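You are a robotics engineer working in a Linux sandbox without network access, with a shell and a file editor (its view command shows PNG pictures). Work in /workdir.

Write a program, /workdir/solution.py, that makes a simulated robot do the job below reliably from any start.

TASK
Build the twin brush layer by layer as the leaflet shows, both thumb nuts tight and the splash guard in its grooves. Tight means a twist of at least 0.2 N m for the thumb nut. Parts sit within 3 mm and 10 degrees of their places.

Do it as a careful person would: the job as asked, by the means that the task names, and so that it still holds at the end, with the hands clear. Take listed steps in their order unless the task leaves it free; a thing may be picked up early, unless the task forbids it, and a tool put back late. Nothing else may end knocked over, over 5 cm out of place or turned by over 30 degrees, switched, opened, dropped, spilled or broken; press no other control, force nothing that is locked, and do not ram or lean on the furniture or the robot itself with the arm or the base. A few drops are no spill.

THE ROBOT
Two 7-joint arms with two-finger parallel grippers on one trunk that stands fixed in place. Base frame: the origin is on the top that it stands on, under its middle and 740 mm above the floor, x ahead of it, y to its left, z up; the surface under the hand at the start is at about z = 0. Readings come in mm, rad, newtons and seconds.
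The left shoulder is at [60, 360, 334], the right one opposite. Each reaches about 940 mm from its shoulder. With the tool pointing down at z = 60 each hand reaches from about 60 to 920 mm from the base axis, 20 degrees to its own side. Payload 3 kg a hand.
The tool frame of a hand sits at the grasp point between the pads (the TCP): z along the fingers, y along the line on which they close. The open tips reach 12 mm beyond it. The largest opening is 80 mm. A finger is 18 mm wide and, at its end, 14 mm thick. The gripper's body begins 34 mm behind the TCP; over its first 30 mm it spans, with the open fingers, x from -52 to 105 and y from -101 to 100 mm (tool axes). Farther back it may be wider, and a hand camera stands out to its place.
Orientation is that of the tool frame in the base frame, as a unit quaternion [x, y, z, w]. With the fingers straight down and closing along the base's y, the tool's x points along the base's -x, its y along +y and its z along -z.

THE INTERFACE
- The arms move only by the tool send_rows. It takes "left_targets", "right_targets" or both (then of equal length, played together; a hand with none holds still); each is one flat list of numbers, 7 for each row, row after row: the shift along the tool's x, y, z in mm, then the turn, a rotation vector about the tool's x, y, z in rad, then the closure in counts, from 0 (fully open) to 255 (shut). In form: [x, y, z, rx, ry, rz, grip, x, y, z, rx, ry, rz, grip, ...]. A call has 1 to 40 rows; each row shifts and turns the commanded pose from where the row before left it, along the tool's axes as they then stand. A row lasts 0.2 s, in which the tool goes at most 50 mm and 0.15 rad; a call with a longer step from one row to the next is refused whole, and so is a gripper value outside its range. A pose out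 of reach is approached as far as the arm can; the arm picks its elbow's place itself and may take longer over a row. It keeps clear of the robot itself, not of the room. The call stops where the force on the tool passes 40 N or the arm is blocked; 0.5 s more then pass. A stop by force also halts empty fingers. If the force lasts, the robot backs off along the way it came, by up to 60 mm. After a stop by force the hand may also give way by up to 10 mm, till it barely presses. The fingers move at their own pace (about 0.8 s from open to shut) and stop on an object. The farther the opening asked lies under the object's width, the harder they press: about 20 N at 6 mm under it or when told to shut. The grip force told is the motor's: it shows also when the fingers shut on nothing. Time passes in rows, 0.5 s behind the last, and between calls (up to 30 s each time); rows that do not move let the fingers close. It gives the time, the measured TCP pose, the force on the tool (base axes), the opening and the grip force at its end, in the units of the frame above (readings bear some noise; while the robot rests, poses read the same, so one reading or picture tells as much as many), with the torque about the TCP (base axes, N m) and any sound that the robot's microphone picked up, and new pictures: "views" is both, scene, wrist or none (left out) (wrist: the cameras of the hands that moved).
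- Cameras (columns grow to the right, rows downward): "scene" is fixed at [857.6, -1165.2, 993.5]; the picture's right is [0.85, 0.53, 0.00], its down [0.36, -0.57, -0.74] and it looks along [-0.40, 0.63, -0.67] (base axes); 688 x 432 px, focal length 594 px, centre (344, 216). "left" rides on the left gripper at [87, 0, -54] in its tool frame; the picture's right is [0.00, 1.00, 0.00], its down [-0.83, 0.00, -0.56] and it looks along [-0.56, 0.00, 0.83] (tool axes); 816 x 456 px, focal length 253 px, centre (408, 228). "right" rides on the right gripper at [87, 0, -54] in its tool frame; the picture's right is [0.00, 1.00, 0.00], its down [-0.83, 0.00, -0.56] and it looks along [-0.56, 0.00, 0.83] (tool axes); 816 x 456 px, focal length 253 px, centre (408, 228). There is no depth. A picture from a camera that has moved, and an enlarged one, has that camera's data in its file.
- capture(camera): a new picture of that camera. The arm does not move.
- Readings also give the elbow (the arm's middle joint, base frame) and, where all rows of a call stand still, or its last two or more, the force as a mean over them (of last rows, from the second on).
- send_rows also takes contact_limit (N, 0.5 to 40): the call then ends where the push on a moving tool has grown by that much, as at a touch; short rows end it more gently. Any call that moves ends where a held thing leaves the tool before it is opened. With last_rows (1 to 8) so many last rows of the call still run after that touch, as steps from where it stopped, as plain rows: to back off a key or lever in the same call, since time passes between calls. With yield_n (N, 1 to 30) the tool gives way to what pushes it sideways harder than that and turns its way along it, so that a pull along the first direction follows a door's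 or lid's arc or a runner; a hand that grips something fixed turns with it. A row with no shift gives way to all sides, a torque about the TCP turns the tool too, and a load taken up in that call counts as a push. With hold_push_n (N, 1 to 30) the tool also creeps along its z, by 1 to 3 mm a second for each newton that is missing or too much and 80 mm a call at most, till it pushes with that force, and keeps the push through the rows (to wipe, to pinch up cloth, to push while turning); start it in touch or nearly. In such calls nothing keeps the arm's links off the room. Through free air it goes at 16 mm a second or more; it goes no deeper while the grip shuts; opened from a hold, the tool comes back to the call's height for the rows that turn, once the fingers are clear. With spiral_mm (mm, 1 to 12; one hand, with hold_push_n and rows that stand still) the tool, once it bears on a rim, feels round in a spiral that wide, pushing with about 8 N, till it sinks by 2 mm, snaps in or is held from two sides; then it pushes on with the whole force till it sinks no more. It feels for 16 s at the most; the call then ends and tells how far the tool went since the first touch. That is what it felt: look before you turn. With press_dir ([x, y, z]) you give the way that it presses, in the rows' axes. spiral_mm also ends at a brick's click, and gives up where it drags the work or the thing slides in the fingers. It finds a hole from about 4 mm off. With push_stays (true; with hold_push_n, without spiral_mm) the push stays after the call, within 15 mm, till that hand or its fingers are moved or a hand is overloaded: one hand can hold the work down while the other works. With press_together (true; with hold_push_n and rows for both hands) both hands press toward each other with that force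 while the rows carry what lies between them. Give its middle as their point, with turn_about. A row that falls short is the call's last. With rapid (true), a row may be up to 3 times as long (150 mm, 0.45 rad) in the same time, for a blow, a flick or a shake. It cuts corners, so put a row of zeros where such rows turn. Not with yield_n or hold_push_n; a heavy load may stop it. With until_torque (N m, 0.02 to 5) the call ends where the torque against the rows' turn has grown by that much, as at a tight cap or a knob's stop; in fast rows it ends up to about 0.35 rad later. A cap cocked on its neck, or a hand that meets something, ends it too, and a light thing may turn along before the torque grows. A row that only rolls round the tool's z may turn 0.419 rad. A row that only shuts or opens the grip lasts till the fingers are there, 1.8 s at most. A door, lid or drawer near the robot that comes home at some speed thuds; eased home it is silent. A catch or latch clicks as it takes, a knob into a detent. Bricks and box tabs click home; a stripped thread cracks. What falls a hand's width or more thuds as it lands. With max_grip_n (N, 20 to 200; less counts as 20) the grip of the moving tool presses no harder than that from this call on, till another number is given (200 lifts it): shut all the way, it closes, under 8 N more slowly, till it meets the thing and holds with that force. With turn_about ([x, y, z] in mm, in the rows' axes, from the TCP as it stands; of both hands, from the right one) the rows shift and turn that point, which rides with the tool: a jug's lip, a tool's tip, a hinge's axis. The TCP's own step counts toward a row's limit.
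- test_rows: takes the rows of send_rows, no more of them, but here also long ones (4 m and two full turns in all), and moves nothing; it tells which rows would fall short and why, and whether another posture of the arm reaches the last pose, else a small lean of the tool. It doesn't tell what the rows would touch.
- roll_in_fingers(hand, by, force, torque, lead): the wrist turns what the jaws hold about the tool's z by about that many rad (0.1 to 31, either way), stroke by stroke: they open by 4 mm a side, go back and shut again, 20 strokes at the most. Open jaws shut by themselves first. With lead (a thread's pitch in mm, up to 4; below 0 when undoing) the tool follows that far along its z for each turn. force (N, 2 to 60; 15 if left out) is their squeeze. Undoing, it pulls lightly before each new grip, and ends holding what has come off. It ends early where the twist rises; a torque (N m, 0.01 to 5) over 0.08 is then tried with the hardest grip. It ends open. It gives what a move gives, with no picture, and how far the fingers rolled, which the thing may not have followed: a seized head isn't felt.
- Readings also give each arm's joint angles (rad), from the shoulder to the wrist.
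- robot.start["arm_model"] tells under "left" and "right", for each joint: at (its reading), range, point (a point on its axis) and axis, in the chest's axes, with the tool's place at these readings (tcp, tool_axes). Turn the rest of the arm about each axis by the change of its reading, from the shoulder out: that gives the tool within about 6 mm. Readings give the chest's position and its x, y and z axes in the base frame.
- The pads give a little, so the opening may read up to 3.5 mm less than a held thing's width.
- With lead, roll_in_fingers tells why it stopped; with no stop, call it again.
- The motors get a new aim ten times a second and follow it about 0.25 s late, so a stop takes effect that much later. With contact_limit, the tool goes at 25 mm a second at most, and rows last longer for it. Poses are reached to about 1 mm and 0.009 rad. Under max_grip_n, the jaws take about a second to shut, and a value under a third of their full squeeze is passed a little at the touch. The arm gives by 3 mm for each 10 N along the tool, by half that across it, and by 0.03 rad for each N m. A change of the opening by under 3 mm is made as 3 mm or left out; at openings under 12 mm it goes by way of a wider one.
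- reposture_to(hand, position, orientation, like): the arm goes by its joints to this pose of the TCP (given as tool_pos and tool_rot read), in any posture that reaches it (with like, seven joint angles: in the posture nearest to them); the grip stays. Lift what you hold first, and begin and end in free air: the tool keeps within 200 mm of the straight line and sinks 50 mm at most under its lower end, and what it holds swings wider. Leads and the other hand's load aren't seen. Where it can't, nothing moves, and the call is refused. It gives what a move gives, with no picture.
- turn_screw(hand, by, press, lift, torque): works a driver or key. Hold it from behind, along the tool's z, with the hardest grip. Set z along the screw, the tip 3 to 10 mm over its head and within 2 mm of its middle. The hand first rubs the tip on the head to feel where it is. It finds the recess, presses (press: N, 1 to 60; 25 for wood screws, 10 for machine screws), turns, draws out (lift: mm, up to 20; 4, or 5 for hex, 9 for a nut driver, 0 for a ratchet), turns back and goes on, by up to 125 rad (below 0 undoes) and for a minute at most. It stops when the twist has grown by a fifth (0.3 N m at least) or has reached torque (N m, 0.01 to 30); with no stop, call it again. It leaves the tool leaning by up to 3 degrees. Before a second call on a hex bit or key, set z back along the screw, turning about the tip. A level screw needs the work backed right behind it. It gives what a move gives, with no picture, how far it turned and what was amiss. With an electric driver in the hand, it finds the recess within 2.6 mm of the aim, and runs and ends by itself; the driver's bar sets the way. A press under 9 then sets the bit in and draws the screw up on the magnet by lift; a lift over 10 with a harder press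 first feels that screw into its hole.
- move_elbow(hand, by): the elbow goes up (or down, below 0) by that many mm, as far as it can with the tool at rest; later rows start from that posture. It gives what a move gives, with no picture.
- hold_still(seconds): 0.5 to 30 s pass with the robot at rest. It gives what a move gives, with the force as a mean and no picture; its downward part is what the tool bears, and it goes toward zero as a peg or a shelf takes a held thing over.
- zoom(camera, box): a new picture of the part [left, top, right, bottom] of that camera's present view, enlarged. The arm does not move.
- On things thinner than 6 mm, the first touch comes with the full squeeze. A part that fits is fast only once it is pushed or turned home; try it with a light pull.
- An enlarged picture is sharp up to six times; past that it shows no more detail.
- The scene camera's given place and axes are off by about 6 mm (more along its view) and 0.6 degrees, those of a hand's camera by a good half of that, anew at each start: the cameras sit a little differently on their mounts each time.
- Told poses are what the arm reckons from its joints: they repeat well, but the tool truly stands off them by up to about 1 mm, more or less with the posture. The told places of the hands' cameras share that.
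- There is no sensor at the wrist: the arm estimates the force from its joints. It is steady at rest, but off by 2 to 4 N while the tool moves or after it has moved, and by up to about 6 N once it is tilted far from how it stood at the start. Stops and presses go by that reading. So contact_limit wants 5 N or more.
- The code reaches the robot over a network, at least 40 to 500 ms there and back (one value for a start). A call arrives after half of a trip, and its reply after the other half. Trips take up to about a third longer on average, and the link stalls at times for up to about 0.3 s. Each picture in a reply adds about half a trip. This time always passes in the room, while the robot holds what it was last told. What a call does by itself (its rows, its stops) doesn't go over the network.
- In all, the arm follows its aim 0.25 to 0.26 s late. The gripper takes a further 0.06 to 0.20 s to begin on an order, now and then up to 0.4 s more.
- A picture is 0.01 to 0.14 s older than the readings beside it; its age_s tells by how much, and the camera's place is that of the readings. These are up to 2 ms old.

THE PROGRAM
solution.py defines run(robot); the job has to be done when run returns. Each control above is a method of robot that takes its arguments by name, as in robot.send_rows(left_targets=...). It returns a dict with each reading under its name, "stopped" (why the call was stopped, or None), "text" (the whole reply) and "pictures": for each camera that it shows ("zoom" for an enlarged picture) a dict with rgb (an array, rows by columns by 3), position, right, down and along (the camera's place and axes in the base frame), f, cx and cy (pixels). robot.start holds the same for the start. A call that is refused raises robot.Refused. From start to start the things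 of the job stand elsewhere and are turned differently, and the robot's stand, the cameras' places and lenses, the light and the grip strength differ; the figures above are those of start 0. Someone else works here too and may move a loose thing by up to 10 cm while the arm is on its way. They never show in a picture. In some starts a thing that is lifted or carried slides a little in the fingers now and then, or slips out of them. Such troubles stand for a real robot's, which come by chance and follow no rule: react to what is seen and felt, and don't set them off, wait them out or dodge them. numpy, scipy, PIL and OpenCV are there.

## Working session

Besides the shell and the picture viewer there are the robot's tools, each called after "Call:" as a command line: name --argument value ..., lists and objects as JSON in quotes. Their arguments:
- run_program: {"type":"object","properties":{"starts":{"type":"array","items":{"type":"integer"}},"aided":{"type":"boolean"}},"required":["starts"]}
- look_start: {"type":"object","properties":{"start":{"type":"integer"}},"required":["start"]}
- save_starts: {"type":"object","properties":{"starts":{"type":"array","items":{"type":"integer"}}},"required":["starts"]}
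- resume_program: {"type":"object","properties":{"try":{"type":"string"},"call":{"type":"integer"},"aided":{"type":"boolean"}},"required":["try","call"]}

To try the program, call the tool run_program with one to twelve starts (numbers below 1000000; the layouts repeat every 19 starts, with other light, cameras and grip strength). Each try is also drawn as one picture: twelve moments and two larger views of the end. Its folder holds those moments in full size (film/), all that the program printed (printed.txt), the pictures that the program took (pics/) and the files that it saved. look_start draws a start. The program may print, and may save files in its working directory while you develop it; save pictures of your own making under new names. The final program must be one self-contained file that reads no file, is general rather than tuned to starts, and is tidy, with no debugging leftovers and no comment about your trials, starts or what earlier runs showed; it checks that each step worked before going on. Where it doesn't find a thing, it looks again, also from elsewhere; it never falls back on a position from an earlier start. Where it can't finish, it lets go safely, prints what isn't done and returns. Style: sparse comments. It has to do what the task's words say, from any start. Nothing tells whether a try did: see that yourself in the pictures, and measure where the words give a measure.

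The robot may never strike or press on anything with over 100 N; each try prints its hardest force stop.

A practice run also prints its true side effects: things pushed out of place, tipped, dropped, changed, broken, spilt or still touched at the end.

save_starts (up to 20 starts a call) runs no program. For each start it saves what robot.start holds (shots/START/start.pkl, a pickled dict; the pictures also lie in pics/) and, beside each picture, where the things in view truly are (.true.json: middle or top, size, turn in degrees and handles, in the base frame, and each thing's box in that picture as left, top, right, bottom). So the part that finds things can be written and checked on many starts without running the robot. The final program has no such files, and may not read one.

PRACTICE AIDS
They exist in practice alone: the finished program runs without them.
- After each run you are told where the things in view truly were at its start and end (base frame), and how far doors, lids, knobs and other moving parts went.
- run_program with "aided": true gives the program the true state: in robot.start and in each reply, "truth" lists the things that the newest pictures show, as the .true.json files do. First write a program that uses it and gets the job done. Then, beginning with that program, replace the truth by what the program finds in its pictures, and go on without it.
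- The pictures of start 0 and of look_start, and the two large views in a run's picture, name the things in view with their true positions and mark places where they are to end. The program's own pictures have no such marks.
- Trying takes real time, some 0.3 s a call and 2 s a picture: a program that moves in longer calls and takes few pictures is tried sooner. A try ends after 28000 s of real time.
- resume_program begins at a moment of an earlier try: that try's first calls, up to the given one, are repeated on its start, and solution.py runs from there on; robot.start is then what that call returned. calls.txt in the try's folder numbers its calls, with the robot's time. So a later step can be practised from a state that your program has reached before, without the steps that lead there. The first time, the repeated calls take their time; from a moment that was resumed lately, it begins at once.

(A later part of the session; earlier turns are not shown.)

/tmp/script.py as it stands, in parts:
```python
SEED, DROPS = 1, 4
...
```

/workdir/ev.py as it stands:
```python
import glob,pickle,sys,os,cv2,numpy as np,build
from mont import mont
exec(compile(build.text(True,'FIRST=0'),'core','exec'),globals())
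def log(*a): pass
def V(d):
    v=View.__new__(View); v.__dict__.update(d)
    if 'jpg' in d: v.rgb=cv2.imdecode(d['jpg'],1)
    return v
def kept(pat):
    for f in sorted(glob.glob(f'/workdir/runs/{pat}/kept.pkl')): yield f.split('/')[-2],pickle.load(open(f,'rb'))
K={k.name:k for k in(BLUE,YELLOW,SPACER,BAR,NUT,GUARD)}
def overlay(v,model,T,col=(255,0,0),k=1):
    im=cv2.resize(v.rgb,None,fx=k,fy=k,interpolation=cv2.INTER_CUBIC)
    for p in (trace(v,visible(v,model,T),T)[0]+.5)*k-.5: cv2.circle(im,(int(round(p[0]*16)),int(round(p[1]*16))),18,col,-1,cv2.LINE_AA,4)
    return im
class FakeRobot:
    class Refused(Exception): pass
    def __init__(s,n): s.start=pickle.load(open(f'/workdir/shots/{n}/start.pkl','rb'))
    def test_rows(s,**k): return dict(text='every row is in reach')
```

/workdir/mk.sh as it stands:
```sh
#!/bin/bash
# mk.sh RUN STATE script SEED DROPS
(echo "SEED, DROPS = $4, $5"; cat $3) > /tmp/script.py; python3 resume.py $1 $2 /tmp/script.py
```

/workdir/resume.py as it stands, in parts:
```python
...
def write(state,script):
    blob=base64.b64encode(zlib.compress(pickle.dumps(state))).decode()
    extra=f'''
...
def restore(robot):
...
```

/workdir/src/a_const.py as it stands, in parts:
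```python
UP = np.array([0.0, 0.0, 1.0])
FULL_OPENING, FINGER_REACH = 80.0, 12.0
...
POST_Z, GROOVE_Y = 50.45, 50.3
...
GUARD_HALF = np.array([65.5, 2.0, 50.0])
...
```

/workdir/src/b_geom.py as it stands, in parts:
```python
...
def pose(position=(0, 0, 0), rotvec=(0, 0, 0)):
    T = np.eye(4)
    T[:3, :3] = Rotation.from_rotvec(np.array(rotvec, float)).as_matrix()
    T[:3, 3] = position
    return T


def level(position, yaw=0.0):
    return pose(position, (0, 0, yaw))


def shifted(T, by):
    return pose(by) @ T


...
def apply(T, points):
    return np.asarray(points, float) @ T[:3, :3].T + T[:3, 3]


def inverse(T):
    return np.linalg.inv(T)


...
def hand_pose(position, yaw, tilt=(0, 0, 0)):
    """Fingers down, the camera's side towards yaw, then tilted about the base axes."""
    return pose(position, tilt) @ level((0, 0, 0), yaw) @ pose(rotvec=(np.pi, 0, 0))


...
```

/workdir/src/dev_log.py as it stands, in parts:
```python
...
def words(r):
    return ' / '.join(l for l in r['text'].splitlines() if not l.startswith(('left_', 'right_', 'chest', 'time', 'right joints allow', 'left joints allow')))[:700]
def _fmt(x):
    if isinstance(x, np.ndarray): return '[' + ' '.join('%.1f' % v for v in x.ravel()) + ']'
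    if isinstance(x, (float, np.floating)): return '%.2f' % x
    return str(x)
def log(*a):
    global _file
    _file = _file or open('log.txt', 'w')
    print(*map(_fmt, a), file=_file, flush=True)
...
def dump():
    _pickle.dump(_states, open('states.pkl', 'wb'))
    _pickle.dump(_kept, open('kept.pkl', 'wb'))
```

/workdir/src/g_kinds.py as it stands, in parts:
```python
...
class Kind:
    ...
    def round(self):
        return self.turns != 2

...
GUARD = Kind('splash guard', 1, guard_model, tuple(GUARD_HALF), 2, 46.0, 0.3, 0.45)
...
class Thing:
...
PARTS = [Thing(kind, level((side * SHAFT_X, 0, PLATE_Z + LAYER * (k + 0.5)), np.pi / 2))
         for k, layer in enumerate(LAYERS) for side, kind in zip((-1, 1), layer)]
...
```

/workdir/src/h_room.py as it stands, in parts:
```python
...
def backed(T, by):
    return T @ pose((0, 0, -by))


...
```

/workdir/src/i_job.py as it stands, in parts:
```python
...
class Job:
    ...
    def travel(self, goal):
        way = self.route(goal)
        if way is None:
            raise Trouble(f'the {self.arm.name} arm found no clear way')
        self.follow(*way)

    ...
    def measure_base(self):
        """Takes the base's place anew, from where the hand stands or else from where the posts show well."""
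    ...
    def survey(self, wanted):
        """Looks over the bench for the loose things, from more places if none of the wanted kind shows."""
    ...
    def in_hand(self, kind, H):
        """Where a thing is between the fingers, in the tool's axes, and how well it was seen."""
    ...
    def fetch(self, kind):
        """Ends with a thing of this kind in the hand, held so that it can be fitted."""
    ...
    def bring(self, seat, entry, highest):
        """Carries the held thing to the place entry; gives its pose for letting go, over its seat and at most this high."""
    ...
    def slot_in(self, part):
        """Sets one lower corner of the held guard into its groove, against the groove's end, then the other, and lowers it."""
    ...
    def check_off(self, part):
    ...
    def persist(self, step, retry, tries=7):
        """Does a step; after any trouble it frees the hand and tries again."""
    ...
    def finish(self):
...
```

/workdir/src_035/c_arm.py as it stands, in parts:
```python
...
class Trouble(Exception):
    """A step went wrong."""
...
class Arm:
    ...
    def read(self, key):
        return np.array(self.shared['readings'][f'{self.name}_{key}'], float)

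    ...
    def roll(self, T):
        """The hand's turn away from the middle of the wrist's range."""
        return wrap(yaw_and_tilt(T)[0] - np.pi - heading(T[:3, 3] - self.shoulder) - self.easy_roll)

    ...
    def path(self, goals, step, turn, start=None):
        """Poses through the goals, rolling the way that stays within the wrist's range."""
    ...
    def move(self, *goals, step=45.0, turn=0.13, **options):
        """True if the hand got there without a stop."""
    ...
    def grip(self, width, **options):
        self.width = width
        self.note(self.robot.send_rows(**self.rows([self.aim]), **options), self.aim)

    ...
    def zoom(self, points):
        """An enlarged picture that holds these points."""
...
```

View /workdir/runs/041_start40/film.png

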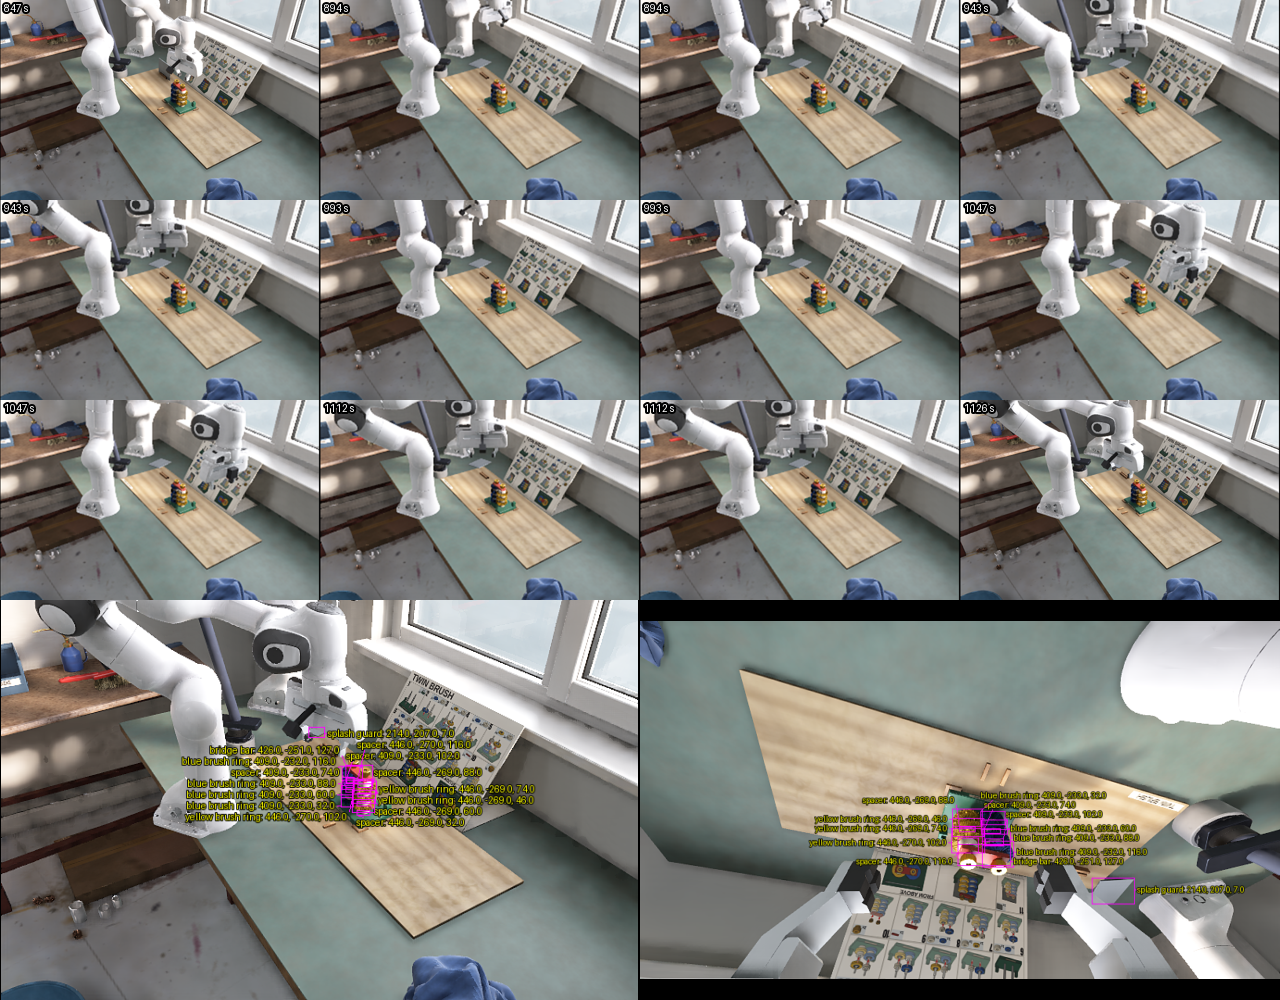

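```bash
cd /workdir && cat x/g1.py; cat resume.py; sed -n '55,66p' runs/040_start40/calls.txt | cut -c1-150; tail -2 runs/040_start40/calls.txt | cut -c1-150
```

```text
def run(robot):
    J = restore(robot); robot = J.robot; arm = J.arm
    J.bench.loose = []
    try:
        J.let_go()
        J.refit(PARTS[17])
        J.finish()
    finally:
        dump()
"""python3 resume.py RUN STATE_INDEX|call=N script.py -> dev solution that goes on from a saved state"""
import sys,pickle,base64,zlib,numpy as np,build,os
def slim(start):
    s={k:v for k,v in start.items() if k not in('pictures','truth','text')}
    s['pictures']={n:{k:(v.shape if k=='rgb' else v) for k,v in p.items()} for n,p in start['pictures'].items()}
    return s
def write(state,script):
    blob=base64.b64encode(zlib.compress(pickle.dumps(state))).decode()
    extra=f'''
import base64 as _b, zlib as _z
_S=_pickle.loads(_z.decompress(_b.b64decode("{blob}")))
def restore(robot):
    K={{k.name:k for k in(BLUE,YELLOW,SPACER,BAR,NUT,GUARD)}}
    now=robot.start; s=dict(_S['start']); s['pictures']={{n:{{**p,'rgb':np.zeros(p['rgb'],np.uint8)}} for n,p in s['pictures'].items()}}
    robot=Counting(robot,s); J=Job(robot)
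    if 'right_tool_pos' not in now: now=robot.hold_still(seconds=0.5)
    J.arm.shared['readings']=now
    J.arm.aim=J.arm.pose
    J.arm.mount=_S['mount']; J.arm.width=_S['width']
    th=lambda t:Thing(K[t[0]],t[1])
    J.bench.base=_S['base']; J.bench.loose=[th(t) for t in _S['loose']]; J.bench.fitted=list(PARTS[:_S['fitted']])
    J.held=th(_S['held']) if _S['held'] else None; J.bench.holder=_S.get('holder',next((t[1] for t in _S['loose'] if 'guard' in t[0]),None))
    return J
'''
    open('/workdir/solution.py','w').write(build.text(True,extra+open(script).read()))
if __name__=='__main__':
    run,idx,script=sys.argv[1:4]
    S=pickle.load(open(f'/workdir/runs/{run}/states.pkl','rb'))
    if idx=='list':
        for k,s in enumerate(S): print(k,s['call'],s['tag'])
    else:
        s=S[int(idx)]; print('resume at call',s['call'],s['tag']); write(s,script)
55 87.6 s send_rows
56 89.0 s send_rows
57 89.2 s test_rows
58 91.9 s send_rows
59 92.8 s send_rows
60 93.0 s zoom
61 94.0 s send_rows
62 94.8 s send_rows
63 96.5 s send_rows
64 97.6 s send_rows
65 98.5 s send_rows
66 100.3 s send_rows
836 1105.8 s send_rows
837 1107.0 s send_rows
```

```bash
cd /workdir && python3 resume.py 035_start40 17 x/g1.py; sed -n '723,727p' runs/040_start40/calls.txt
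```

```text
resume at call 665 STEP splash guard [ 0.  50.3 75. ]
723 917.2 s send_rows
724 918.3 s send_rows
725 918.4 s capture
726 919.7 s send_rows
727 919.8 s test_rows
```

Call:
resume_program --try "040_start40" --call 725 --aided true

```text
start 40: the program crashed; ended at 992 s after 44 calls; force stops 0; side effects: none; picture: runs/042_start40/film.png
truly, at the start (base frame, mm): blue brush ring middle [189.0, -160.0, 16.0], turned -111.0 degrees; spacer middle [596.0, -405.0, 16.0], turned -45.0 degrees; yellow brush ring middle [477.0, -407.0, 16.0], turned -34.0 degrees; spacer middle [525.0, -181.0, 16.0], turned -103.0 degrees; blue brush ring middle [463.0, -115.0, 16.0], turned -118.0 degrees; spacer middle [612.0, -243.0, 16.0], turned -39.0 degrees; yellow brush ring middle [550.0, -349.0, 16.0], turned -162.0 degrees; blue brush ring middle [221.0, -353.0, 7.0], turned -112.0 degrees; spacer middle [633.0, -322.0, 16.0], turned 23.0 degrees; yellow brush ring middle [425.0, -468.0, 15.0], turned -140.0 degrees; blue brush ring middle [257.0, -95.0, 16.0], turned -166.0 degrees; spacer middle [660.0, -604.0, 16.0], turned -58.0 degrees; bridge bar middle [357.0, -322.0, 21.0], turned -45.0 degrees; splash guard middle [283.0, 35.0, 59.0], turned -45.0 degrees; thumb nut middle [185.0, 76.0, 18.0], turned -141.0 degrees; thumb nut middle [733.0, -480.0, 18.0], turned -75.0 degrees
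truly, at the end (base frame, mm): blue brush ring middle [409.0, -233.0, 88.0], turned -106.0 degrees; spacer middle [446.0, -269.0, 60.0], turned -45.0 degrees; yellow brush ring middle [446.0, -269.0, 46.0], turned 15.0 degrees; spacer middle [409.0, -233.0, 102.0], turned -106.0 degrees; blue brush ring middle [409.0, -233.0, 60.0], turned -107.0 degrees; spacer middle [409.0, -233.0, 74.0], turned 14.0 degrees; yellow brush ring middle [446.0, -269.0, 74.0], turned -165.0 degrees; spacer middle [446.0, -269.0, 88.0], turned -105.0 degrees; blue brush ring middle [409.0, -232.0, 116.0], turned -107.0 degrees; spacer middle [409.0, -233.0, 46.0], turned 15.0 degrees; yellow brush ring middle [446.0, -270.0, 102.0], turned -45.0 degrees; spacer middle [446.0, -270.0, 116.0], turned 135.0 degrees; blue brush ring middle [409.0, -233.0, 32.0], turned 133.0 degrees; spacer middle [446.0, -269.0, 32.0], turned 15.0 degrees; bridge bar middle [426.0, -251.0, 127.0], turned -46.0 degrees; splash guard middle [204.0, 223.0, 7.0], turned 93.0 degrees
Traceback (most recent call last):
  File "solution.py", line 1763, in run
    J.refit(PARTS[17])
    ~~~~~~~^^^^^^^^^^^
  File "solution.py", line 1666, in refit
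    self.fit(part)
    ~~~~~~~~^^^^^^
  File "solution.py", line 1642, in fit
    self.fetch(part.kind)
    ~~~~~~~~~~^^^^^^^^^^^
  File "solution.py", line 1357, in fetch
    self.rescue(thing)
    ~~~~~~~~~~~^^^^^^^
  File "solution.py", line 1438, in rescue
    self.wipe(guard, ledge, turn)
    ~~~~~~~~~^^^^^^^^^^^^^^^^^^^^
  File "solution.py", line 1470, in wipe
    self.travel(shifted(touch, 30 * UP))
    ~~~~~~~~~~~^^^^^^^^^^^^^^^^^^^^^^^^^
  File "solution.py", line 1096, in travel
    raise Trouble(f'the {self.arm.name} arm found no clear way')
<run_path>.Trouble: the right arm found no clear way
```

```bash
cd /workdir && cut -c1-240 runs/042_start40/log.txt | head -40
```

```text
base 3 0.74 [-0.2 0.1] -45.47
on base splash guard 0.33 [-0.3 -0.6 2.5]
guard fits [(691.0, 243.0, 17.0, 0.43), (387.0, -816.0, 79.0, 0.37), (410.0, 137.0, 105.0, 0.3)]
survey []
guard fits [(205.0, 222.0, 8.0, 0.8), (205.0, 222.0, 8.0, 0.8), (667.0, -182.0, 29.0, 0.45)]
examine splash guard 0.72 [204.4 220.9 6.0] 90.03
survey [('spl', 204, 221, 6)]
fallen guard [47.7 73.2 6.0] 47.81 4.12
roomiest [np.float64(3.3), 0, 0, 0, np.float64(3.6), np.float64(4.0), np.float64(4.0), np.float64(4.0), np.float64(4.0), np.float64(4.0), np.float64(4.0), np.float64(4.0)]
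```

```bash
cd /workdir && cat > x/g2.py <<'EOF'
def run(robot):
    J = restore(robot); robot = J.robot; arm = J.arm
    rng = np.random.default_rng(SEED)
    def truth():
        return [(t['centre'], t['yaw'], t['tilt']) for t in robot.capture(camera='right')['truth'] if 'guard' in t['name']]
    def again():
        J.travel(J.hub); J.measure_base(); J.survey(GUARD); J.fetch(GUARD)
    def carry_way():
        ways = []
        J.follow = lambda *w, **o: ways.append(w)
        try: J.bring(PARTS[17].pose, (0, GROOVE_Y + 32, POST_Z + GUARD_HALF[2] + 14), 81)
        finally: del J.follow
        return ways[0]
    try:
        J.fetch(GUARD)
        for n in range(DROPS):
            poses = arm.path(carry_way(), 10, 0.05)
            k = int(len(poses) * rng.uniform(0, 0.75))
            arm.move(*[poses[i] for i in range(0, k + 1, 4)], poses[k] @ pose((0, rng.uniform(-4, 4), 0), (rng.uniform(-0.1, 0.1), rng.uniform(-0.15, 0.15), 0)))
            J.held = None; arm.grip(16)
            log('DROP', n, k, len(poses), apply(inverse(J.bench.base), arm.pose[:3, 3]), truth(), 'call', robot.calls)
            def first(): raise Trouble('dropped')
            J.persist(first, again, 4)
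            log('HELD', J.in_hand(GUARD, J.held.pose)[1], truth())
        J.slot_in(PARTS[17]); J.check_off(PARTS[17])
    except Trouble as t:
        print('gave up', t)
    finally:
        dump()
    J.finish()
EOF
./mk.sh 035_start40 17 x/g2.py 2 4
```

```text
resume at call 665 STEP splash guard [ 0.  50.3 75. ]
```

Call:
resume_program --try "035_start40" --call 665 --aided true

```text
start 40: the program ran to its end; ended at 1070 s after 143 calls; force stops 0; side effects: none; picture: runs/043_start40/film.png
truly, at the start (base frame, mm): blue brush ring middle [189.0, -160.0, 16.0], turned -111.0 degrees; spacer middle [596.0, -405.0, 16.0], turned -45.0 degrees; yellow brush ring middle [477.0, -407.0, 16.0], turned -34.0 degrees; spacer middle [525.0, -181.0, 16.0], turned -103.0 degrees; blue brush ring middle [463.0, -115.0, 16.0], turned -118.0 degrees; spacer middle [612.0, -243.0, 16.0], turned -39.0 degrees; yellow brush ring middle [550.0, -349.0, 16.0], turned -162.0 degrees; blue brush ring middle [221.0, -353.0, 7.0], turned -112.0 degrees; spacer middle [633.0, -322.0, 16.0], turned 23.0 degrees; yellow brush ring middle [425.0, -468.0, 15.0], turned -140.0 degrees; blue brush ring middle [257.0, -95.0, 16.0], turned -166.0 degrees; spacer middle [660.0, -604.0, 16.0], turned -58.0 degrees; bridge bar middle [357.0, -322.0, 21.0], turned -45.0 degrees; splash guard middle [283.0, 35.0, 59.0], turned -45.0 degrees; thumb nut middle [185.0, 76.0, 18.0], turned -141.0 degrees; thumb nut middle [733.0, -480.0, 18.0], turned -75.0 degrees
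truly, at the end (base frame, mm): blue brush ring middle [409.0, -233.0, 88.0], turned -106.0 degrees; spacer middle [446.0, -269.0, 60.0], turned -45.0 degrees; yellow brush ring middle [446.0, -269.0, 46.0], turned 15.0 degrees; spacer middle [409.0, -233.0, 102.0], turned -106.0 degrees; blue brush ring middle [409.0, -233.0, 60.0], turned -107.0 degrees; spacer middle [409.0, -233.0, 74.0], turned 14.0 degrees; yellow brush ring middle [446.0, -269.0, 74.0], turned -165.0 degrees; spacer middle [446.0, -269.0, 88.0], turned -105.0 degrees; blue brush ring middle [409.0, -232.0, 116.0], turned -107.0 degrees; spacer middle [409.0, -233.0, 46.0], turned 15.0 degrees; yellow brush ring middle [446.0, -269.0, 102.0], turned -45.0 degrees; spacer middle [446.0, -270.0, 116.0], turned 135.0 degrees; blue brush ring middle [409.0, -233.0, 32.0], turned 133.0 degrees; spacer middle [446.0, -269.0, 32.0], turned 15.0 degrees; bridge bar middle [426.0, -251.0, 127.0], turned -46.0 degrees; splash guard middle [238.0, -7.0, 11.0], turned -45.0 degrees
Trouble: dropped.
Trouble: the right arm did not get where it was sent.
Trouble: the fingers did not close on the splash guard.
Trouble: the fingers did not close on the splash guard.
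gave up the trouble does not go away
Not fitted: splash guard.
```

```bash
cd /workdir && cut -c1-300 runs/043_start40/log.txt | head -60
```

```text
examine splash guard 0.75 [283.3 35.0 59.0] 0.00
grasp [283.3 35.0 105.0] roll 28.98 tilt 0.00 rel 0.00 fold 366.38 room 5.00
gripped 3.50 [29.3]
DROP 0 6 31 [-236.5 96.5 172.2] [([331.0, -72.0, 18.0], -30.0, 96)] call 13
TROUBLE Trouble('dropped') 860.70
base 3 0.72 [-0.4 0.0] -45.61
guard fits [(331.0, -72.0, 18.0, 0.83), (663.0, -10.0, 46.0, 0.5), (334.0, -64.0, 71.0, 0.44)]
examine splash guard 0.84 [331.0 -72.7 18.2] 81.07
survey [('spl', 331, -73, 18)]
fallen guard [-110.4 29.5 9.2] 14.35 8.94
roomiest [np.float64(3.2), np.float64(4.0), np.float64(4.0), np.float64(4.0), np.float64(4.0), np.float64(4.0), np.float64(4.0), np.float64(4.0), np.float64(4.0), np.float64(3.4), 0, 0]
wipe [331.5 -72.6 34.9] [0.6 0.7 2.7]
   wiped [331.2 -72.4 35.0] [1.0 0.0 6.7] None
GO FAILED right [[297.0, -106.0, 35.0]] [297.6 -105.8 24.8] 
TROUBLE Trouble('the right arm did not get where it was sent') 902.60
base 3 0.74 [0.2 -0.1] -45.63
guard fits [(323.0, -80.0, 12.0, 0.81), (690.0, 240.0, 19.0, 0.45), (323.0, -73.0, 53.0, 0.44)]
examine splash guard 0.74 [323.4 -80.6 10.2] 90.35
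survey [('spl', 323, -81, 10)]
fallen guard [-110.6 40.4 1.2] 15.31 0.35
roomiest [np.float64(3.2), np.float64(4.0), np.float64(4.0), np.float64(4.0), np.float64(4.0), np.float64(4.0), np.float64(4.0), np.float64(4.0), np.float64(4.0), np.float64(3.4), 0, 0]
wipe [323.7 -80.2 24.8] [-0.3 0.6 2.2]
   wiped [323.7 -80.2 24.7] [-1.3 -0.3 7.9] None
   wiped [297.2 -106.3 24.9] [2.6 3.4 10.1] None
   wiped [218.8 -29.4 25.0] [3.0 -0.2 7.4] None
   wiped [234.4 -12.4 24.9] [-1.9 -3.1 12.6] None
guard fits [(234.0, -13.0, 12.0, 0.85), (234.0, -13.0, 12.0, 0.85), (234.0, -13.0, 12.0, 0.83)]
examine splash guard 0.79 [233.0 -14.2 11.0] 89.93
survey [('spl', 233, -14, 11)]
fallen guard [0.2 58.1 2.0] 0.08 0.59
roomiest [np.float64(3.2), np.float64(4.0)]
pinned True 1.88 -2.35 [-0.3 -1.2 1.4]
arc True [263.4 16.4 104.8] [-1.3 -1.5 0.9] None
gripped 0.00 [22.5]
TROUBLE Trouble('the fingers did not close on the splash guard') 1000.70
CALL 104 reposture_to {'hand': 'right', 'position': [426.99800886855263, -251.94838612226283, 400.0], 'like': [-0.325, -0.354, 0.01, 2.517, 0.003, 0.981, -0.7854000000000001], 'orientation': [-0.5105849164345, 0.8598273333115054, 5.2649239577966975e-17, -3.126430918022146e-17]} 
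REPOSTURE [-0.0 -0.6 0.3 2.4 0.2 1.3 -0.9]
base 3 0.75 [-0.1 0.1] -45.42
guard fits [(239.0, -8.0, 13.0, 0.85), (239.0, -8.0, 13.0, 0.85), (240.0, -7.0, 13.0, 0.85)]
examine splash guard 0.63 [237.3 -7.7 11.1] 89.49
survey [('spl', 237, -8, 11)]
fallen guard [1.8 50.4 2.1] -0.03 1.93
roomiest [np.float64(3.2), np.float64(4.0)]
pinned True 1.61 4.78 [-0.2 1.7 1.6]
arc True [257.8 12.3 104.3] [0.2 -0.1 0.8] None
gripped 0.00 [22.5]
TROUBLE Trouble('the fingers did not close on the splash guard') 1061.80
```

```bash
cd /workdir && cat > x/g3.py <<'EOF'
def run(robot):
    J = restore(robot); robot = J.robot; arm = J.arm
    J.fetch(GUARD)
    ledge = J.bench.ledge(Thing(GUARD, J.bench.holder))
    flip = level((0, 0, 0), np.pi * ((arm.pose @ J.held.pose)[:3, 1] @ ledge[:3, 1] < 0))
    T = ledge @ pose((0, 8, 3), (-0.5, 0, 0)) @ pose(50 * UP) @ flip @ inverse(J.held.pose)
    arm.move(shifted(T, 60 * UP), T, step=15)
    J.held = None; arm.grip(80); arm.move(shifted(T, 100 * UP))
    print([(t['centre'], t['yaw'], t['tilt']) for t in robot.capture(camera='right')['truth'] if 'guard' in t['name']], robot.calls)
    dump()
EOF
python3 resume.py 035_start40 17 x/g3.py
```

```text
resume at call 665 STEP splash guard [ 0.  50.3 75. ]
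```

Call:
resume_program --try "035_start40" --call 665 --aided true

```text
start 40: the program crashed; ended at 858 s after 9 calls; force stops 0; side effects: none; picture: runs/044_start40/film.png
truly, at the start (base frame, mm): blue brush ring middle [189.0, -160.0, 16.0], turned -111.0 degrees; spacer middle [596.0, -405.0, 16.0], turned -45.0 degrees; yellow brush ring middle [477.0, -407.0, 16.0], turned -34.0 degrees; spacer middle [525.0, -181.0, 16.0], turned -103.0 degrees; blue brush ring middle [463.0, -115.0, 16.0], turned -118.0 degrees; spacer middle [612.0, -243.0, 16.0], turned -39.0 degrees; yellow brush ring middle [550.0, -349.0, 16.0], turned -162.0 degrees; blue brush ring middle [221.0, -353.0, 7.0], turned -112.0 degrees; spacer middle [633.0, -322.0, 16.0], turned 23.0 degrees; yellow brush ring middle [425.0, -468.0, 15.0], turned -140.0 degrees; blue brush ring middle [257.0, -95.0, 16.0], turned -166.0 degrees; spacer middle [660.0, -604.0, 16.0], turned -58.0 degrees; bridge bar middle [357.0, -322.0, 21.0], turned -45.0 degrees; splash guard middle [283.0, 35.0, 59.0], turned -45.0 degrees; thumb nut middle [185.0, 76.0, 18.0], turned -141.0 degrees; thumb nut middle [733.0, -480.0, 18.0], turned -75.0 degrees
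truly, at the end (base frame, mm): blue brush ring middle [409.0, -233.0, 88.0], turned -106.0 degrees; spacer middle [446.0, -269.0, 60.0], turned -45.0 degrees; yellow brush ring middle [446.0, -269.0, 46.0], turned 15.0 degrees; spacer middle [409.0, -233.0, 102.0], turned -106.0 degrees; blue brush ring middle [409.0, -233.0, 60.0], turned -107.0 degrees; spacer middle [409.0, -233.0, 74.0], turned 14.0 degrees; yellow brush ring middle [446.0, -269.0, 74.0], turned -165.0 degrees; spacer middle [446.0, -269.0, 88.0], turned -105.0 degrees; blue brush ring middle [409.0, -232.0, 116.0], turned -107.0 degrees; spacer middle [409.0, -233.0, 46.0], turned 15.0 degrees; yellow brush ring middle [446.0, -270.0, 102.0], turned -45.0 degrees; spacer middle [446.0, -270.0, 116.0], turned 135.0 degrees; blue brush ring middle [409.0, -233.0, 32.0], turned 133.0 degrees; spacer middle [446.0, -269.0, 32.0], turned 15.0 degrees; bridge bar middle [426.0, -251.0, 127.0], turned -46.0 degrees; splash guard middle [282.0, 37.0, 59.0], turned -45.0 degrees
Traceback (most recent call last):
  File "solution.py", line 1760, in run
    J.fetch(GUARD)
    ~~~~~~~^^^^^^^
  File "solution.py", line 1358, in fetch
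    elif not self.take(thing).final:
             ~~~~~~~~~^^^^^^^
  File "solution.py", line 1333, in take
    self.follow(grasp.way_out[1], step=20)
    ~~~~~~~~~~~^^^^^^^^^^^^^^^^^^^^^^^^^^^
  File "solution.py", line 1089, in follow
    self.check_hold()
    ~~~~~~~~~~~~~~~^^
  File "solution.py", line 1102, in check_hold
    raise Trouble(f'the {name} left the fingers')
<run_path>.Trouble: the splash guard left the fingers
```

```bash
cd /workdir && cut -c1-400 runs/044_start40/log.txt 2>/dev/null | head -60; ls runs/044_start40; tail -9 runs/044_start40/calls.txt; cat src/dev_log.py
```

```text
examine splash guard 0.76 [283.4 35.0 59.0] 0.00
grasp [283.4 35.0 105.0] roll 28.96 tilt 0.00 rel 0.00 fold 366.50 room 5.00
gripped 3.50 [29.7]
NOT ARRIVED [[283.0, 35.0, 175.0]] [283.2 34.7 175.8] [0.6 -0.0 0.4 2.5 0.0 0.6 -1.3] stopped in row 3 (right hand): the held thing left the tool; the commanded pose is now the measured one
calls.txt
film
film.png
log.txt
pics
printed.txt
solution.py
666 847.2 s test_rows
667 850.1 s send_rows
668 850.3 s zoom
669 850.8 s test_rows
670 852.2 s send_rows
671 854.4 s send_rows
672 855.5 s send_rows
673 856.5 s send_rows
674 857.8 s send_rows
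import pickle as _pickle
_kept = []
_states = []
_file = None
class Counting:
    def __init__(s, robot, start=None): s._r, s.calls, s.start, s.Refused, s.last = robot, 0, start or robot.start, robot.Refused, robot.start
    def __getattr__(s, name):
        f = getattr(s._r, name)
        def g(**k):
            r = f(**k); s.calls += 1; s.last = r
            if name not in ('send_rows', 'test_rows', 'capture', 'zoom', 'hold_still', 'move_elbow'): log('CALL', s.calls, name, k, words(r))
            if 'leant' in r['text'] or 'force on the tool passed' in r['text'] or 'blocked' in r['text'] or 'thud' in r['text'] or 'crack' in r['text']:
                log('ANOMALY call', s.calls, name, 't', r.get('time'), r.get('right_tool_pos'), r.get('right_joint angles'), words(r))
                if 'leant' in r['text'] or 'force on the tool passed' in r['text']: print('ANOMALY', s.calls, words(r)[-260:])
            return r
        return g
def words(r):
    return ' / '.join(l for l in r['text'].splitlines() if not l.startswith(('left_', 'right_', 'chest', 'time', 'right joints allow', 'left joints allow')))[:700]
def _fmt(x):
    if isinstance(x, np.ndarray): return '[' + ' '.join('%.1f' % v for v in x.ravel()) + ']'
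    if isinstance(x, (float, np.floating)): return '%.2f' % x
    return str(x)
def log(*a):
    global _file
    _file = _file or open('log.txt', 'w')
    print(*map(_fmt, a), file=_file, flush=True)
def keep(tag, views, **more):
    pack = lambda v: {**{k: x for k, x in v.__dict__.items() if k not in ('toned', 'rgb')}, 'jpg': cv2.imencode('.jpg', v.rgb, [cv2.IMWRITE_JPEG_QUALITY, 97, cv2.IMWRITE_JPEG_SAMPLING_FACTOR, cv2.IMWRITE_JPEG_SAMPLING_FACTOR_444])[1]}
    _kept.append(dict(tag=tag, views=[pack(v) for v in views], **more))
def state(J, tag):
    st = J.robot.start
    s = {k: v for k, v in st.items() if k not in ('pictures', 'truth', 'text')}
    s['pictures'] = {n: {k: (np.shape(v) if k == 'rgb' else v) for k, v in p.items()} for n, p in st['pictures'].items()}
    th = lambda t: (t.kind.name, t.pose.copy())
    _states.append(dict(tag=tag, call=J.robot.calls, start=s, mount=J.arm.mount, width=J.arm.width, base=J.bench.base, loose=[th(t) for t in J.bench.loose],
                        fitted=len(J.bench.fitted), held=th(J.held) if J.held else None, holder=J.bench.holder))
    log('STATE', len(_states) - 1, tag, 'call', J.robot.calls, 't', J.arm.shared['readings']['time'])
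def dump():
    _pickle.dump(_states, open('states.pkl', 'wb'))
    _pickle.dump(_kept, open('kept.pkl', 'wb'))
```

```bash
cd /workdir && sed -i 's/^    J.fetch(GUARD)$/    J.persist(lambda: J.fetch(GUARD), lambda: (J.survey(GUARD), J.fetch(GUARD)))/' x/g3.py && python3 resume.py 035_start40 17 x/g3.py
```

```text
resume at call 665 STEP splash guard [ 0.  50.3 75. ]
```

Call:
resume_program --try "035_start40" --call 665 --aided true

```text
start 40: the program ran to its end; ended at 865 s after 13 calls; force stops 0; side effects: none; picture: runs/045_start40/film.png
truly, at the start (base frame, mm): blue brush ring middle [189.0, -160.0, 16.0], turned -111.0 degrees; spacer middle [596.0, -405.0, 16.0], turned -45.0 degrees; yellow brush ring middle [477.0, -407.0, 16.0], turned -34.0 degrees; spacer middle [525.0, -181.0, 16.0], turned -103.0 degrees; blue brush ring middle [463.0, -115.0, 16.0], turned -118.0 degrees; spacer middle [612.0, -243.0, 16.0], turned -39.0 degrees; yellow brush ring middle [550.0, -349.0, 16.0], turned -162.0 degrees; blue brush ring middle [221.0, -353.0, 7.0], turned -112.0 degrees; spacer middle [633.0, -322.0, 16.0], turned 23.0 degrees; yellow brush ring middle [425.0, -468.0, 15.0], turned -140.0 degrees; blue brush ring middle [257.0, -95.0, 16.0], turned -166.0 degrees; spacer middle [660.0, -604.0, 16.0], turned -58.0 degrees; bridge bar middle [357.0, -322.0, 21.0], turned -45.0 degrees; splash guard middle [283.0, 35.0, 59.0], turned -45.0 degrees; thumb nut middle [185.0, 76.0, 18.0], turned -141.0 degrees; thumb nut middle [733.0, -480.0, 18.0], turned -75.0 degrees
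truly, at the end (base frame, mm): blue brush ring middle [409.0, -233.0, 88.0], turned -106.0 degrees; spacer middle [446.0, -269.0, 60.0], turned -45.0 degrees; yellow brush ring middle [446.0, -269.0, 46.0], turned 15.0 degrees; spacer middle [409.0, -233.0, 102.0], turned -106.0 degrees; blue brush ring middle [409.0, -233.0, 60.0], turned -107.0 degrees; spacer middle [409.0, -233.0, 74.0], turned 14.0 degrees; yellow brush ring middle [446.0, -269.0, 74.0], turned -165.0 degrees; spacer middle [446.0, -269.0, 88.0], turned -105.0 degrees; blue brush ring middle [409.0, -232.0, 116.0], turned -107.0 degrees; spacer middle [409.0, -233.0, 46.0], turned 15.0 degrees; yellow brush ring middle [446.0, -270.0, 102.0], turned -45.0 degrees; spacer middle [446.0, -270.0, 116.0], turned 135.0 degrees; blue brush ring middle [409.0, -233.0, 32.0], turned 133.0 degrees; spacer middle [446.0, -269.0, 32.0], turned 15.0 degrees; bridge bar middle [426.0, -251.0, 127.0], turned -46.0 degrees; splash guard middle [238.0, -10.0, 11.0], turned -43.0 degrees
[([238.0, -10.0, 11.0], -43.0, 90)] 13
```

```bash
cd /workdir && cat > x/g4.py <<'EOF'
def run(robot):
    J = restore(robot); robot = J.robot; arm = J.arm
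    def truth():
        return [(apply(inverse(ledge), t['centre']).round(1).tolist(), t['yaw'], t['tilt']) for t in robot.capture(camera='right')['truth'] if 'guard' in t['name']]
    def shot(n):
        r = robot.zoom(camera='scene', box=[230, 130, 345, 202])
    guard = J.bench.loose[-1]; guard.pose = level((238, -10, 11), -0.75) @ pose(rotvec=(np.pi / 2, 0, 0))
    ledge = J.bench.ledge(guard)
    arm.width = 80
    hand = hand_pose((0, 0, 0), np.pi)
    if abs(arm.roll(ledge @ hand)) > 1.57: hand = hand_pose((0, 0, 0), 0)
    tip = pose((0, np.sign(hand[1, 1]) * FULL_OPENING / 2, FINGER_REACH))
    def tool(out, up, lean, depth=0.0):
        return ledge @ pose((0, out, up), (-np.radians(lean), 0, 0)) @ hand @ inverse(backed(tip, depth))
    def where(tag):
        print(tag, _fmt(apply(inverse(ledge) @ arm.pose, tip[:3, 3])), _fmt(ledge[:3, :3].T @ arm.read('ft_force')), truth(), words(arm.shared['readings'])[:100])
    L = 4
    arm.move(tool(118, 50, L), tool(118, 14, L)); where('over')
    arm.move(tool(118, -1, L), step=2, contact_limit=5); where('floor')
    floor = apply(inverse(ledge) @ arm.pose, tip[:3, 3])[2]
    for out in (108, 104, 102, 100, 98, 96):
        arm.move(tool(out, floor, L), step=2); where(f'in {out}')
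        if (ledge[:3, :3].T @ arm.read('ft_force'))[1] > 7: break
    shot(0)
    foot = out - 100
    for a in np.radians((3, 6, 10, 15, 20, 30, 40, 50, 57)):
        arm.move(tool(foot + 100 * np.cos(a) + 4 * np.sin(a), floor + 100 * np.sin(a), np.interp(a, (0, 0.45, 1), (L, 20, 10)), np.interp(a, (0.45, 1), (0, 10))), step=4)
        where(f'arc {np.degrees(a):.0f}')
    shot(1)
    arm.grip(0); where('closed'); print(arm.opening)
    dump()
EOF
python3 resume.py 035_start40 17 x/g4.py
```

```text
resume at call 665 STEP splash guard [ 0.  50.3 75. ]
```

Call:
resume_program --try "045_start40" --call 678 --aided true

```text
start 40: the program ran to its end; ended at 896 s after 38 calls; force stops 1, the hardest at 40 N; side effects: none; picture: runs/046_start40/film.png
truly, at the start (base frame, mm): blue brush ring middle [189.0, -160.0, 16.0], turned -111.0 degrees; spacer middle [596.0, -405.0, 16.0], turned -45.0 degrees; yellow brush ring middle [477.0, -407.0, 16.0], turned -34.0 degrees; spacer middle [525.0, -181.0, 16.0], turned -103.0 degrees; blue brush ring middle [463.0, -115.0, 16.0], turned -118.0 degrees; spacer middle [612.0, -243.0, 16.0], turned -39.0 degrees; yellow brush ring middle [550.0, -349.0, 16.0], turned -162.0 degrees; blue brush ring middle [221.0, -353.0, 7.0], turned -112.0 degrees; spacer middle [633.0, -322.0, 16.0], turned 23.0 degrees; yellow brush ring middle [425.0, -468.0, 15.0], turned -140.0 degrees; blue brush ring middle [257.0, -95.0, 16.0], turned -166.0 degrees; spacer middle [660.0, -604.0, 16.0], turned -58.0 degrees; bridge bar middle [357.0, -322.0, 21.0], turned -45.0 degrees; splash guard middle [283.0, 35.0, 59.0], turned -45.0 degrees; thumb nut middle [185.0, 76.0, 18.0], turned -141.0 degrees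; thumb nut middle [733.0, -480.0, 18.0], turned -75.0 degrees
truly, at the end (base frame, mm): blue brush ring middle [409.0, -233.0, 88.0], turned -106.0 degrees; spacer middle [446.0, -269.0, 60.0], turned -45.0 degrees; yellow brush ring middle [446.0, -269.0, 46.0], turned 15.0 degrees; spacer middle [409.0, -233.0, 102.0], turned -106.0 degrees; blue brush ring middle [410.0, -233.0, 60.0], turned -107.0 degrees; spacer middle [409.0, -233.0, 74.0], turned 14.0 degrees; yellow brush ring middle [446.0, -269.0, 74.0], turned -165.0 degrees; spacer middle [446.0, -269.0, 88.0], turned -105.0 degrees; blue brush ring middle [409.0, -232.0, 116.0], turned -107.0 degrees; spacer middle [409.0, -232.0, 46.0], turned 14.0 degrees; yellow brush ring middle [446.0, -269.0, 102.0], turned -45.0 degrees; spacer middle [446.0, -270.0, 116.0], turned 135.0 degrees; blue brush ring middle [409.0, -233.0, 32.0], turned 133.0 degrees; spacer middle [446.0, -269.0, 32.0], turned 15.0 degrees; bridge bar middle [427.0, -251.0, 127.0], turned -46.0 degrees; splash guard middle [239.0, -11.0, 11.0], turned -45.0 degrees
over [-0.7 118.3 14.0] [0.5 -1.2 2.0] [([-0.4, 51.5, 2.0], -43.0, 90)] 
floor [0.6 117.5 1.0] [0.7 -2.5 1.8] [([-0.4, 51.5, 2.0], -43.0, 90)] stopped in row 8 (right hand): the force on the tool changed by as much as was asked; the commanded 
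in 108 [-0.6 108.3 1.1] [-0.1 0.3 1.4] [([-0.4, 51.5, 2.0], -43.0, 90)] 
in 104 [-0.4 103.8 0.8] [-0.8 0.5 0.4] [([-0.4, 51.5, 2.0], -43.0, 90)] 
in 102 [-0.3 102.6 0.9] [-0.9 0.8 0.9] [([-0.4, 51.5, 2.0], -43.0, 90)] 
in 100 [-0.1 100.6 1.3] [-0.3 0.6 1.3] [([-1.1, 49.4, 2.0], -44.0, 90)] 
in 98 [-0.0 98.4 1.2] [1.1 1.3 0.6] [([-1.1, 48.0, 2.0], -45.0, 90)] 
in 96 [-0.2 98.1 1.1] [1.3 6.0 1.9] [([-1.8, 47.3, 2.0], -45.0, 90)] 
arc 3 [-0.4 98.0 6.1] [-1.1 5.0 -0.5] [([-2.5, 48.0, 5.0], -45.0, 87)] 
arc 6 [0.0 97.6 11.0] [-1.9 4.4 -0.2] [([-1.8, 47.3, 7.0], -45.0, 84)] 
arc 10 [-0.6 96.5 18.2] [-2.6 5.3 0.1] [([-1.8, 47.3, 11.0], -45.0, 80)] 
arc 15 [-0.6 94.9 27.4] [0.1 7.1 0.1] [([-1.8, 45.9, 15.0], -45.0, 75)] 
arc 20 [-0.4 92.2 36.1] [-0.7 6.3 2.7] [([-2.5, 45.1, 20.0], -45.0, 69)] 
arc 30 [-0.4 85.1 51.7] [-2.3 10.2 5.9] [([-1.7, 41.6, 27.0], -45.0, 59)] 
arc 40 [-0.2 76.4 64.1] [-3.0 15.2 12.6] [([-1.7, 37.4, 33.0], -45.0, 50)] 
arc 50 [0.2 64.9 75.6] [1.3 24.6 24.9] [([-1.7, 31.7, 39.0], -45.0, 41)] 
ANOMALY 34 stops so far: 1, the hardest at 40 N / stopped in row 2 (right hand): the force on the tool passed its limit at 40 N (the readings are from after the stop); the commanded pose is now the measured one
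arc 57 [0.2 63.8 76.7] [-0.1 -0.9 1.6] [([-1.8, 51.5, 2.0], -45.0, 90)] stops so far: 1, the hardest at 40 N / stopped in row 2 (right hand): the force on the tool passed i
closed [0.3 63.8 76.3] [-0.3 -0.8 0.9] [([-1.8, 51.5, 2.0], -45.0, 90)] stops so far: 1, the hardest at 40 N
0.0
```

```bash
cd /workdir && python3 - <<'EOF'
s=open('x/g4.py').read()
i=s.index("    for out in (108"); 
s=s[:i]+'''    arm.move(tool(118, floor, L), tool(104, floor, L), tool(93, floor, L), step=3); where('pressed')
    wall = apply(inverse(ledge) @ arm.pose, tip[:3, 3])[1] - 100
    arm.move(tool(wall + 104, floor, L)); where('back')
    R = 97.5
    arc = [tool(wall + R * np.cos(a) + 3 * np.sin(a), floor * np.cos(a) + R * np.sin(a), L) for a in np.radians(np.arange(0, 91, 3))]
    for k in (0, 10, 20, 26):
        arm.move(*arc[k:{0: 10, 10: 20, 20: 26, 26: 31}[k]]); where(f'arc {k}')
    shot(0)
    arm.move(tool(wall + 3, 108, L), step=2); where('lifted')
    T = ledge @ pose((0, wall + 2, 96)) @ hand
    arm.width = 30
    arm.move(shifted(T, 25 * UP)); where('centred')
    arm.move(T, step=6); where('down')
    arm.grip(0); where('closed'); print(arm.opening)
    arm.move(shifted(T, 40 * UP)); where('up'); print(arm.opening)
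    dump()
'''
open('x/g4.py','w').write(s)
EOF
python3 resume.py 035_start40 17 x/g4.py
```

```text
resume at call 665 STEP splash guard [ 0.  50.3 75. ]
```

Call:
resume_program --try "045_start40" --call 678 --aided true

```text
start 40: the program ran to its end; ended at 898 s after 27 calls; force stops 0; side effects: tr guard is still touched; picture: runs/047_start40/film.png
truly, at the start (base frame, mm): blue brush ring middle [189.0, -160.0, 16.0], turned -111.0 degrees; spacer middle [596.0, -405.0, 16.0], turned -45.0 degrees; yellow brush ring middle [477.0, -407.0, 16.0], turned -34.0 degrees; spacer middle [525.0, -181.0, 16.0], turned -103.0 degrees; blue brush ring middle [463.0, -115.0, 16.0], turned -118.0 degrees; spacer middle [612.0, -243.0, 16.0], turned -39.0 degrees; yellow brush ring middle [550.0, -349.0, 16.0], turned -162.0 degrees; blue brush ring middle [221.0, -353.0, 7.0], turned -112.0 degrees; spacer middle [633.0, -322.0, 16.0], turned 23.0 degrees; yellow brush ring middle [425.0, -468.0, 15.0], turned -140.0 degrees; blue brush ring middle [257.0, -95.0, 16.0], turned -166.0 degrees; spacer middle [660.0, -604.0, 16.0], turned -58.0 degrees; bridge bar middle [357.0, -322.0, 21.0], turned -45.0 degrees; splash guard middle [283.0, 35.0, 59.0], turned -45.0 degrees; thumb nut middle [185.0, 76.0, 18.0], turned -141.0 degrees; thumb nut middle [733.0, -480.0, 18.0], turned -75.0 degrees
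truly, at the end (base frame, mm): blue brush ring middle [409.0, -233.0, 88.0], turned -106.0 degrees; spacer middle [446.0, -269.0, 60.0], turned -45.0 degrees; yellow brush ring middle [446.0, -269.0, 46.0], turned 15.0 degrees; spacer middle [409.0, -233.0, 102.0], turned -106.0 degrees; blue brush ring middle [410.0, -233.0, 60.0], turned -107.0 degrees; spacer middle [409.0, -233.0, 74.0], turned 14.0 degrees; yellow brush ring middle [446.0, -269.0, 74.0], turned -165.0 degrees; spacer middle [446.0, -269.0, 88.0], turned -105.0 degrees; blue brush ring middle [409.0, -232.0, 116.0], turned -107.0 degrees; spacer middle [409.0, -232.0, 46.0], turned 15.0 degrees; yellow brush ring middle [446.0, -269.0, 102.0], turned -45.0 degrees; spacer middle [446.0, -270.0, 116.0], turned 135.0 degrees; blue brush ring middle [409.0, -233.0, 32.0], turned 133.0 degrees; spacer middle [446.0, -269.0, 32.0], turned 15.0 degrees; bridge bar middle [427.0, -251.0, 127.0], turned -46.0 degrees; splash guard middle [276.0, 26.0, 100.0], turned -45.0 degrees
over [-0.6 117.8 14.1] [0.1 -1.3 1.9] [([-0.4, 51.5, 2.0], -43.0, 90)] 
floor [0.1 117.9 1.1] [0.9 -3.0 2.4] [([-0.4, 51.5, 2.0], -43.0, 90)] stopped in row 8 (right hand): the force on the tool changed by as much as was asked; the commanded 
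pressed [-0.3 98.0 1.2] [-0.7 12.7 5.1] [([-1.8, 47.3, 2.0], -45.0, 90)] 
back [-0.2 97.9 1.2] [-0.7 2.5 2.6] [([-1.1, 48.0, 2.0], -45.0, 90)] 
arc 0 [-0.2 88.5 45.3] [-0.7 6.4 2.2] [([-1.7, 43.0, 24.0], -45.0, 64)] 
arc 10 [0.4 53.9 84.9] [-0.3 4.2 5.3] [([-1.7, 26.1, 43.0], -45.0, 32)] 
arc 20 [0.2 25.6 96.8] [1.3 2.2 7.2] [([-1.6, 11.9, 49.0], -45.0, 15)] 
arc 26 [0.3 -0.1 99.9] [-0.1 1.1 8.2] [([-1.5, -0.8, 50.0], -45.0, 1)] 
lifted [-0.3 0.6 107.0] [-0.2 -0.2 -0.2] [([-2.2, -0.1, 50.0], -45.0, 0)] 
centred [-0.3 40.0 107.9] [0.1 -2.2 0.7] [([-2.2, -0.1, 50.0], -45.0, 0)] 
down [-0.0 40.0 82.3] [0.5 -0.6 2.6] [([-2.2, -0.1, 50.0], -45.0, 0)] 
closed [0.0 40.1 82.6] [0.6 -0.3 2.7] [([-1.5, -0.8, 50.0], -45.0, 0)] 
3.5
up [-0.3 39.5 123.3] [0.1 -1.6 -1.1] [([-1.5, -0.8, 91.0], -45.0, 0)] 
3.5
```

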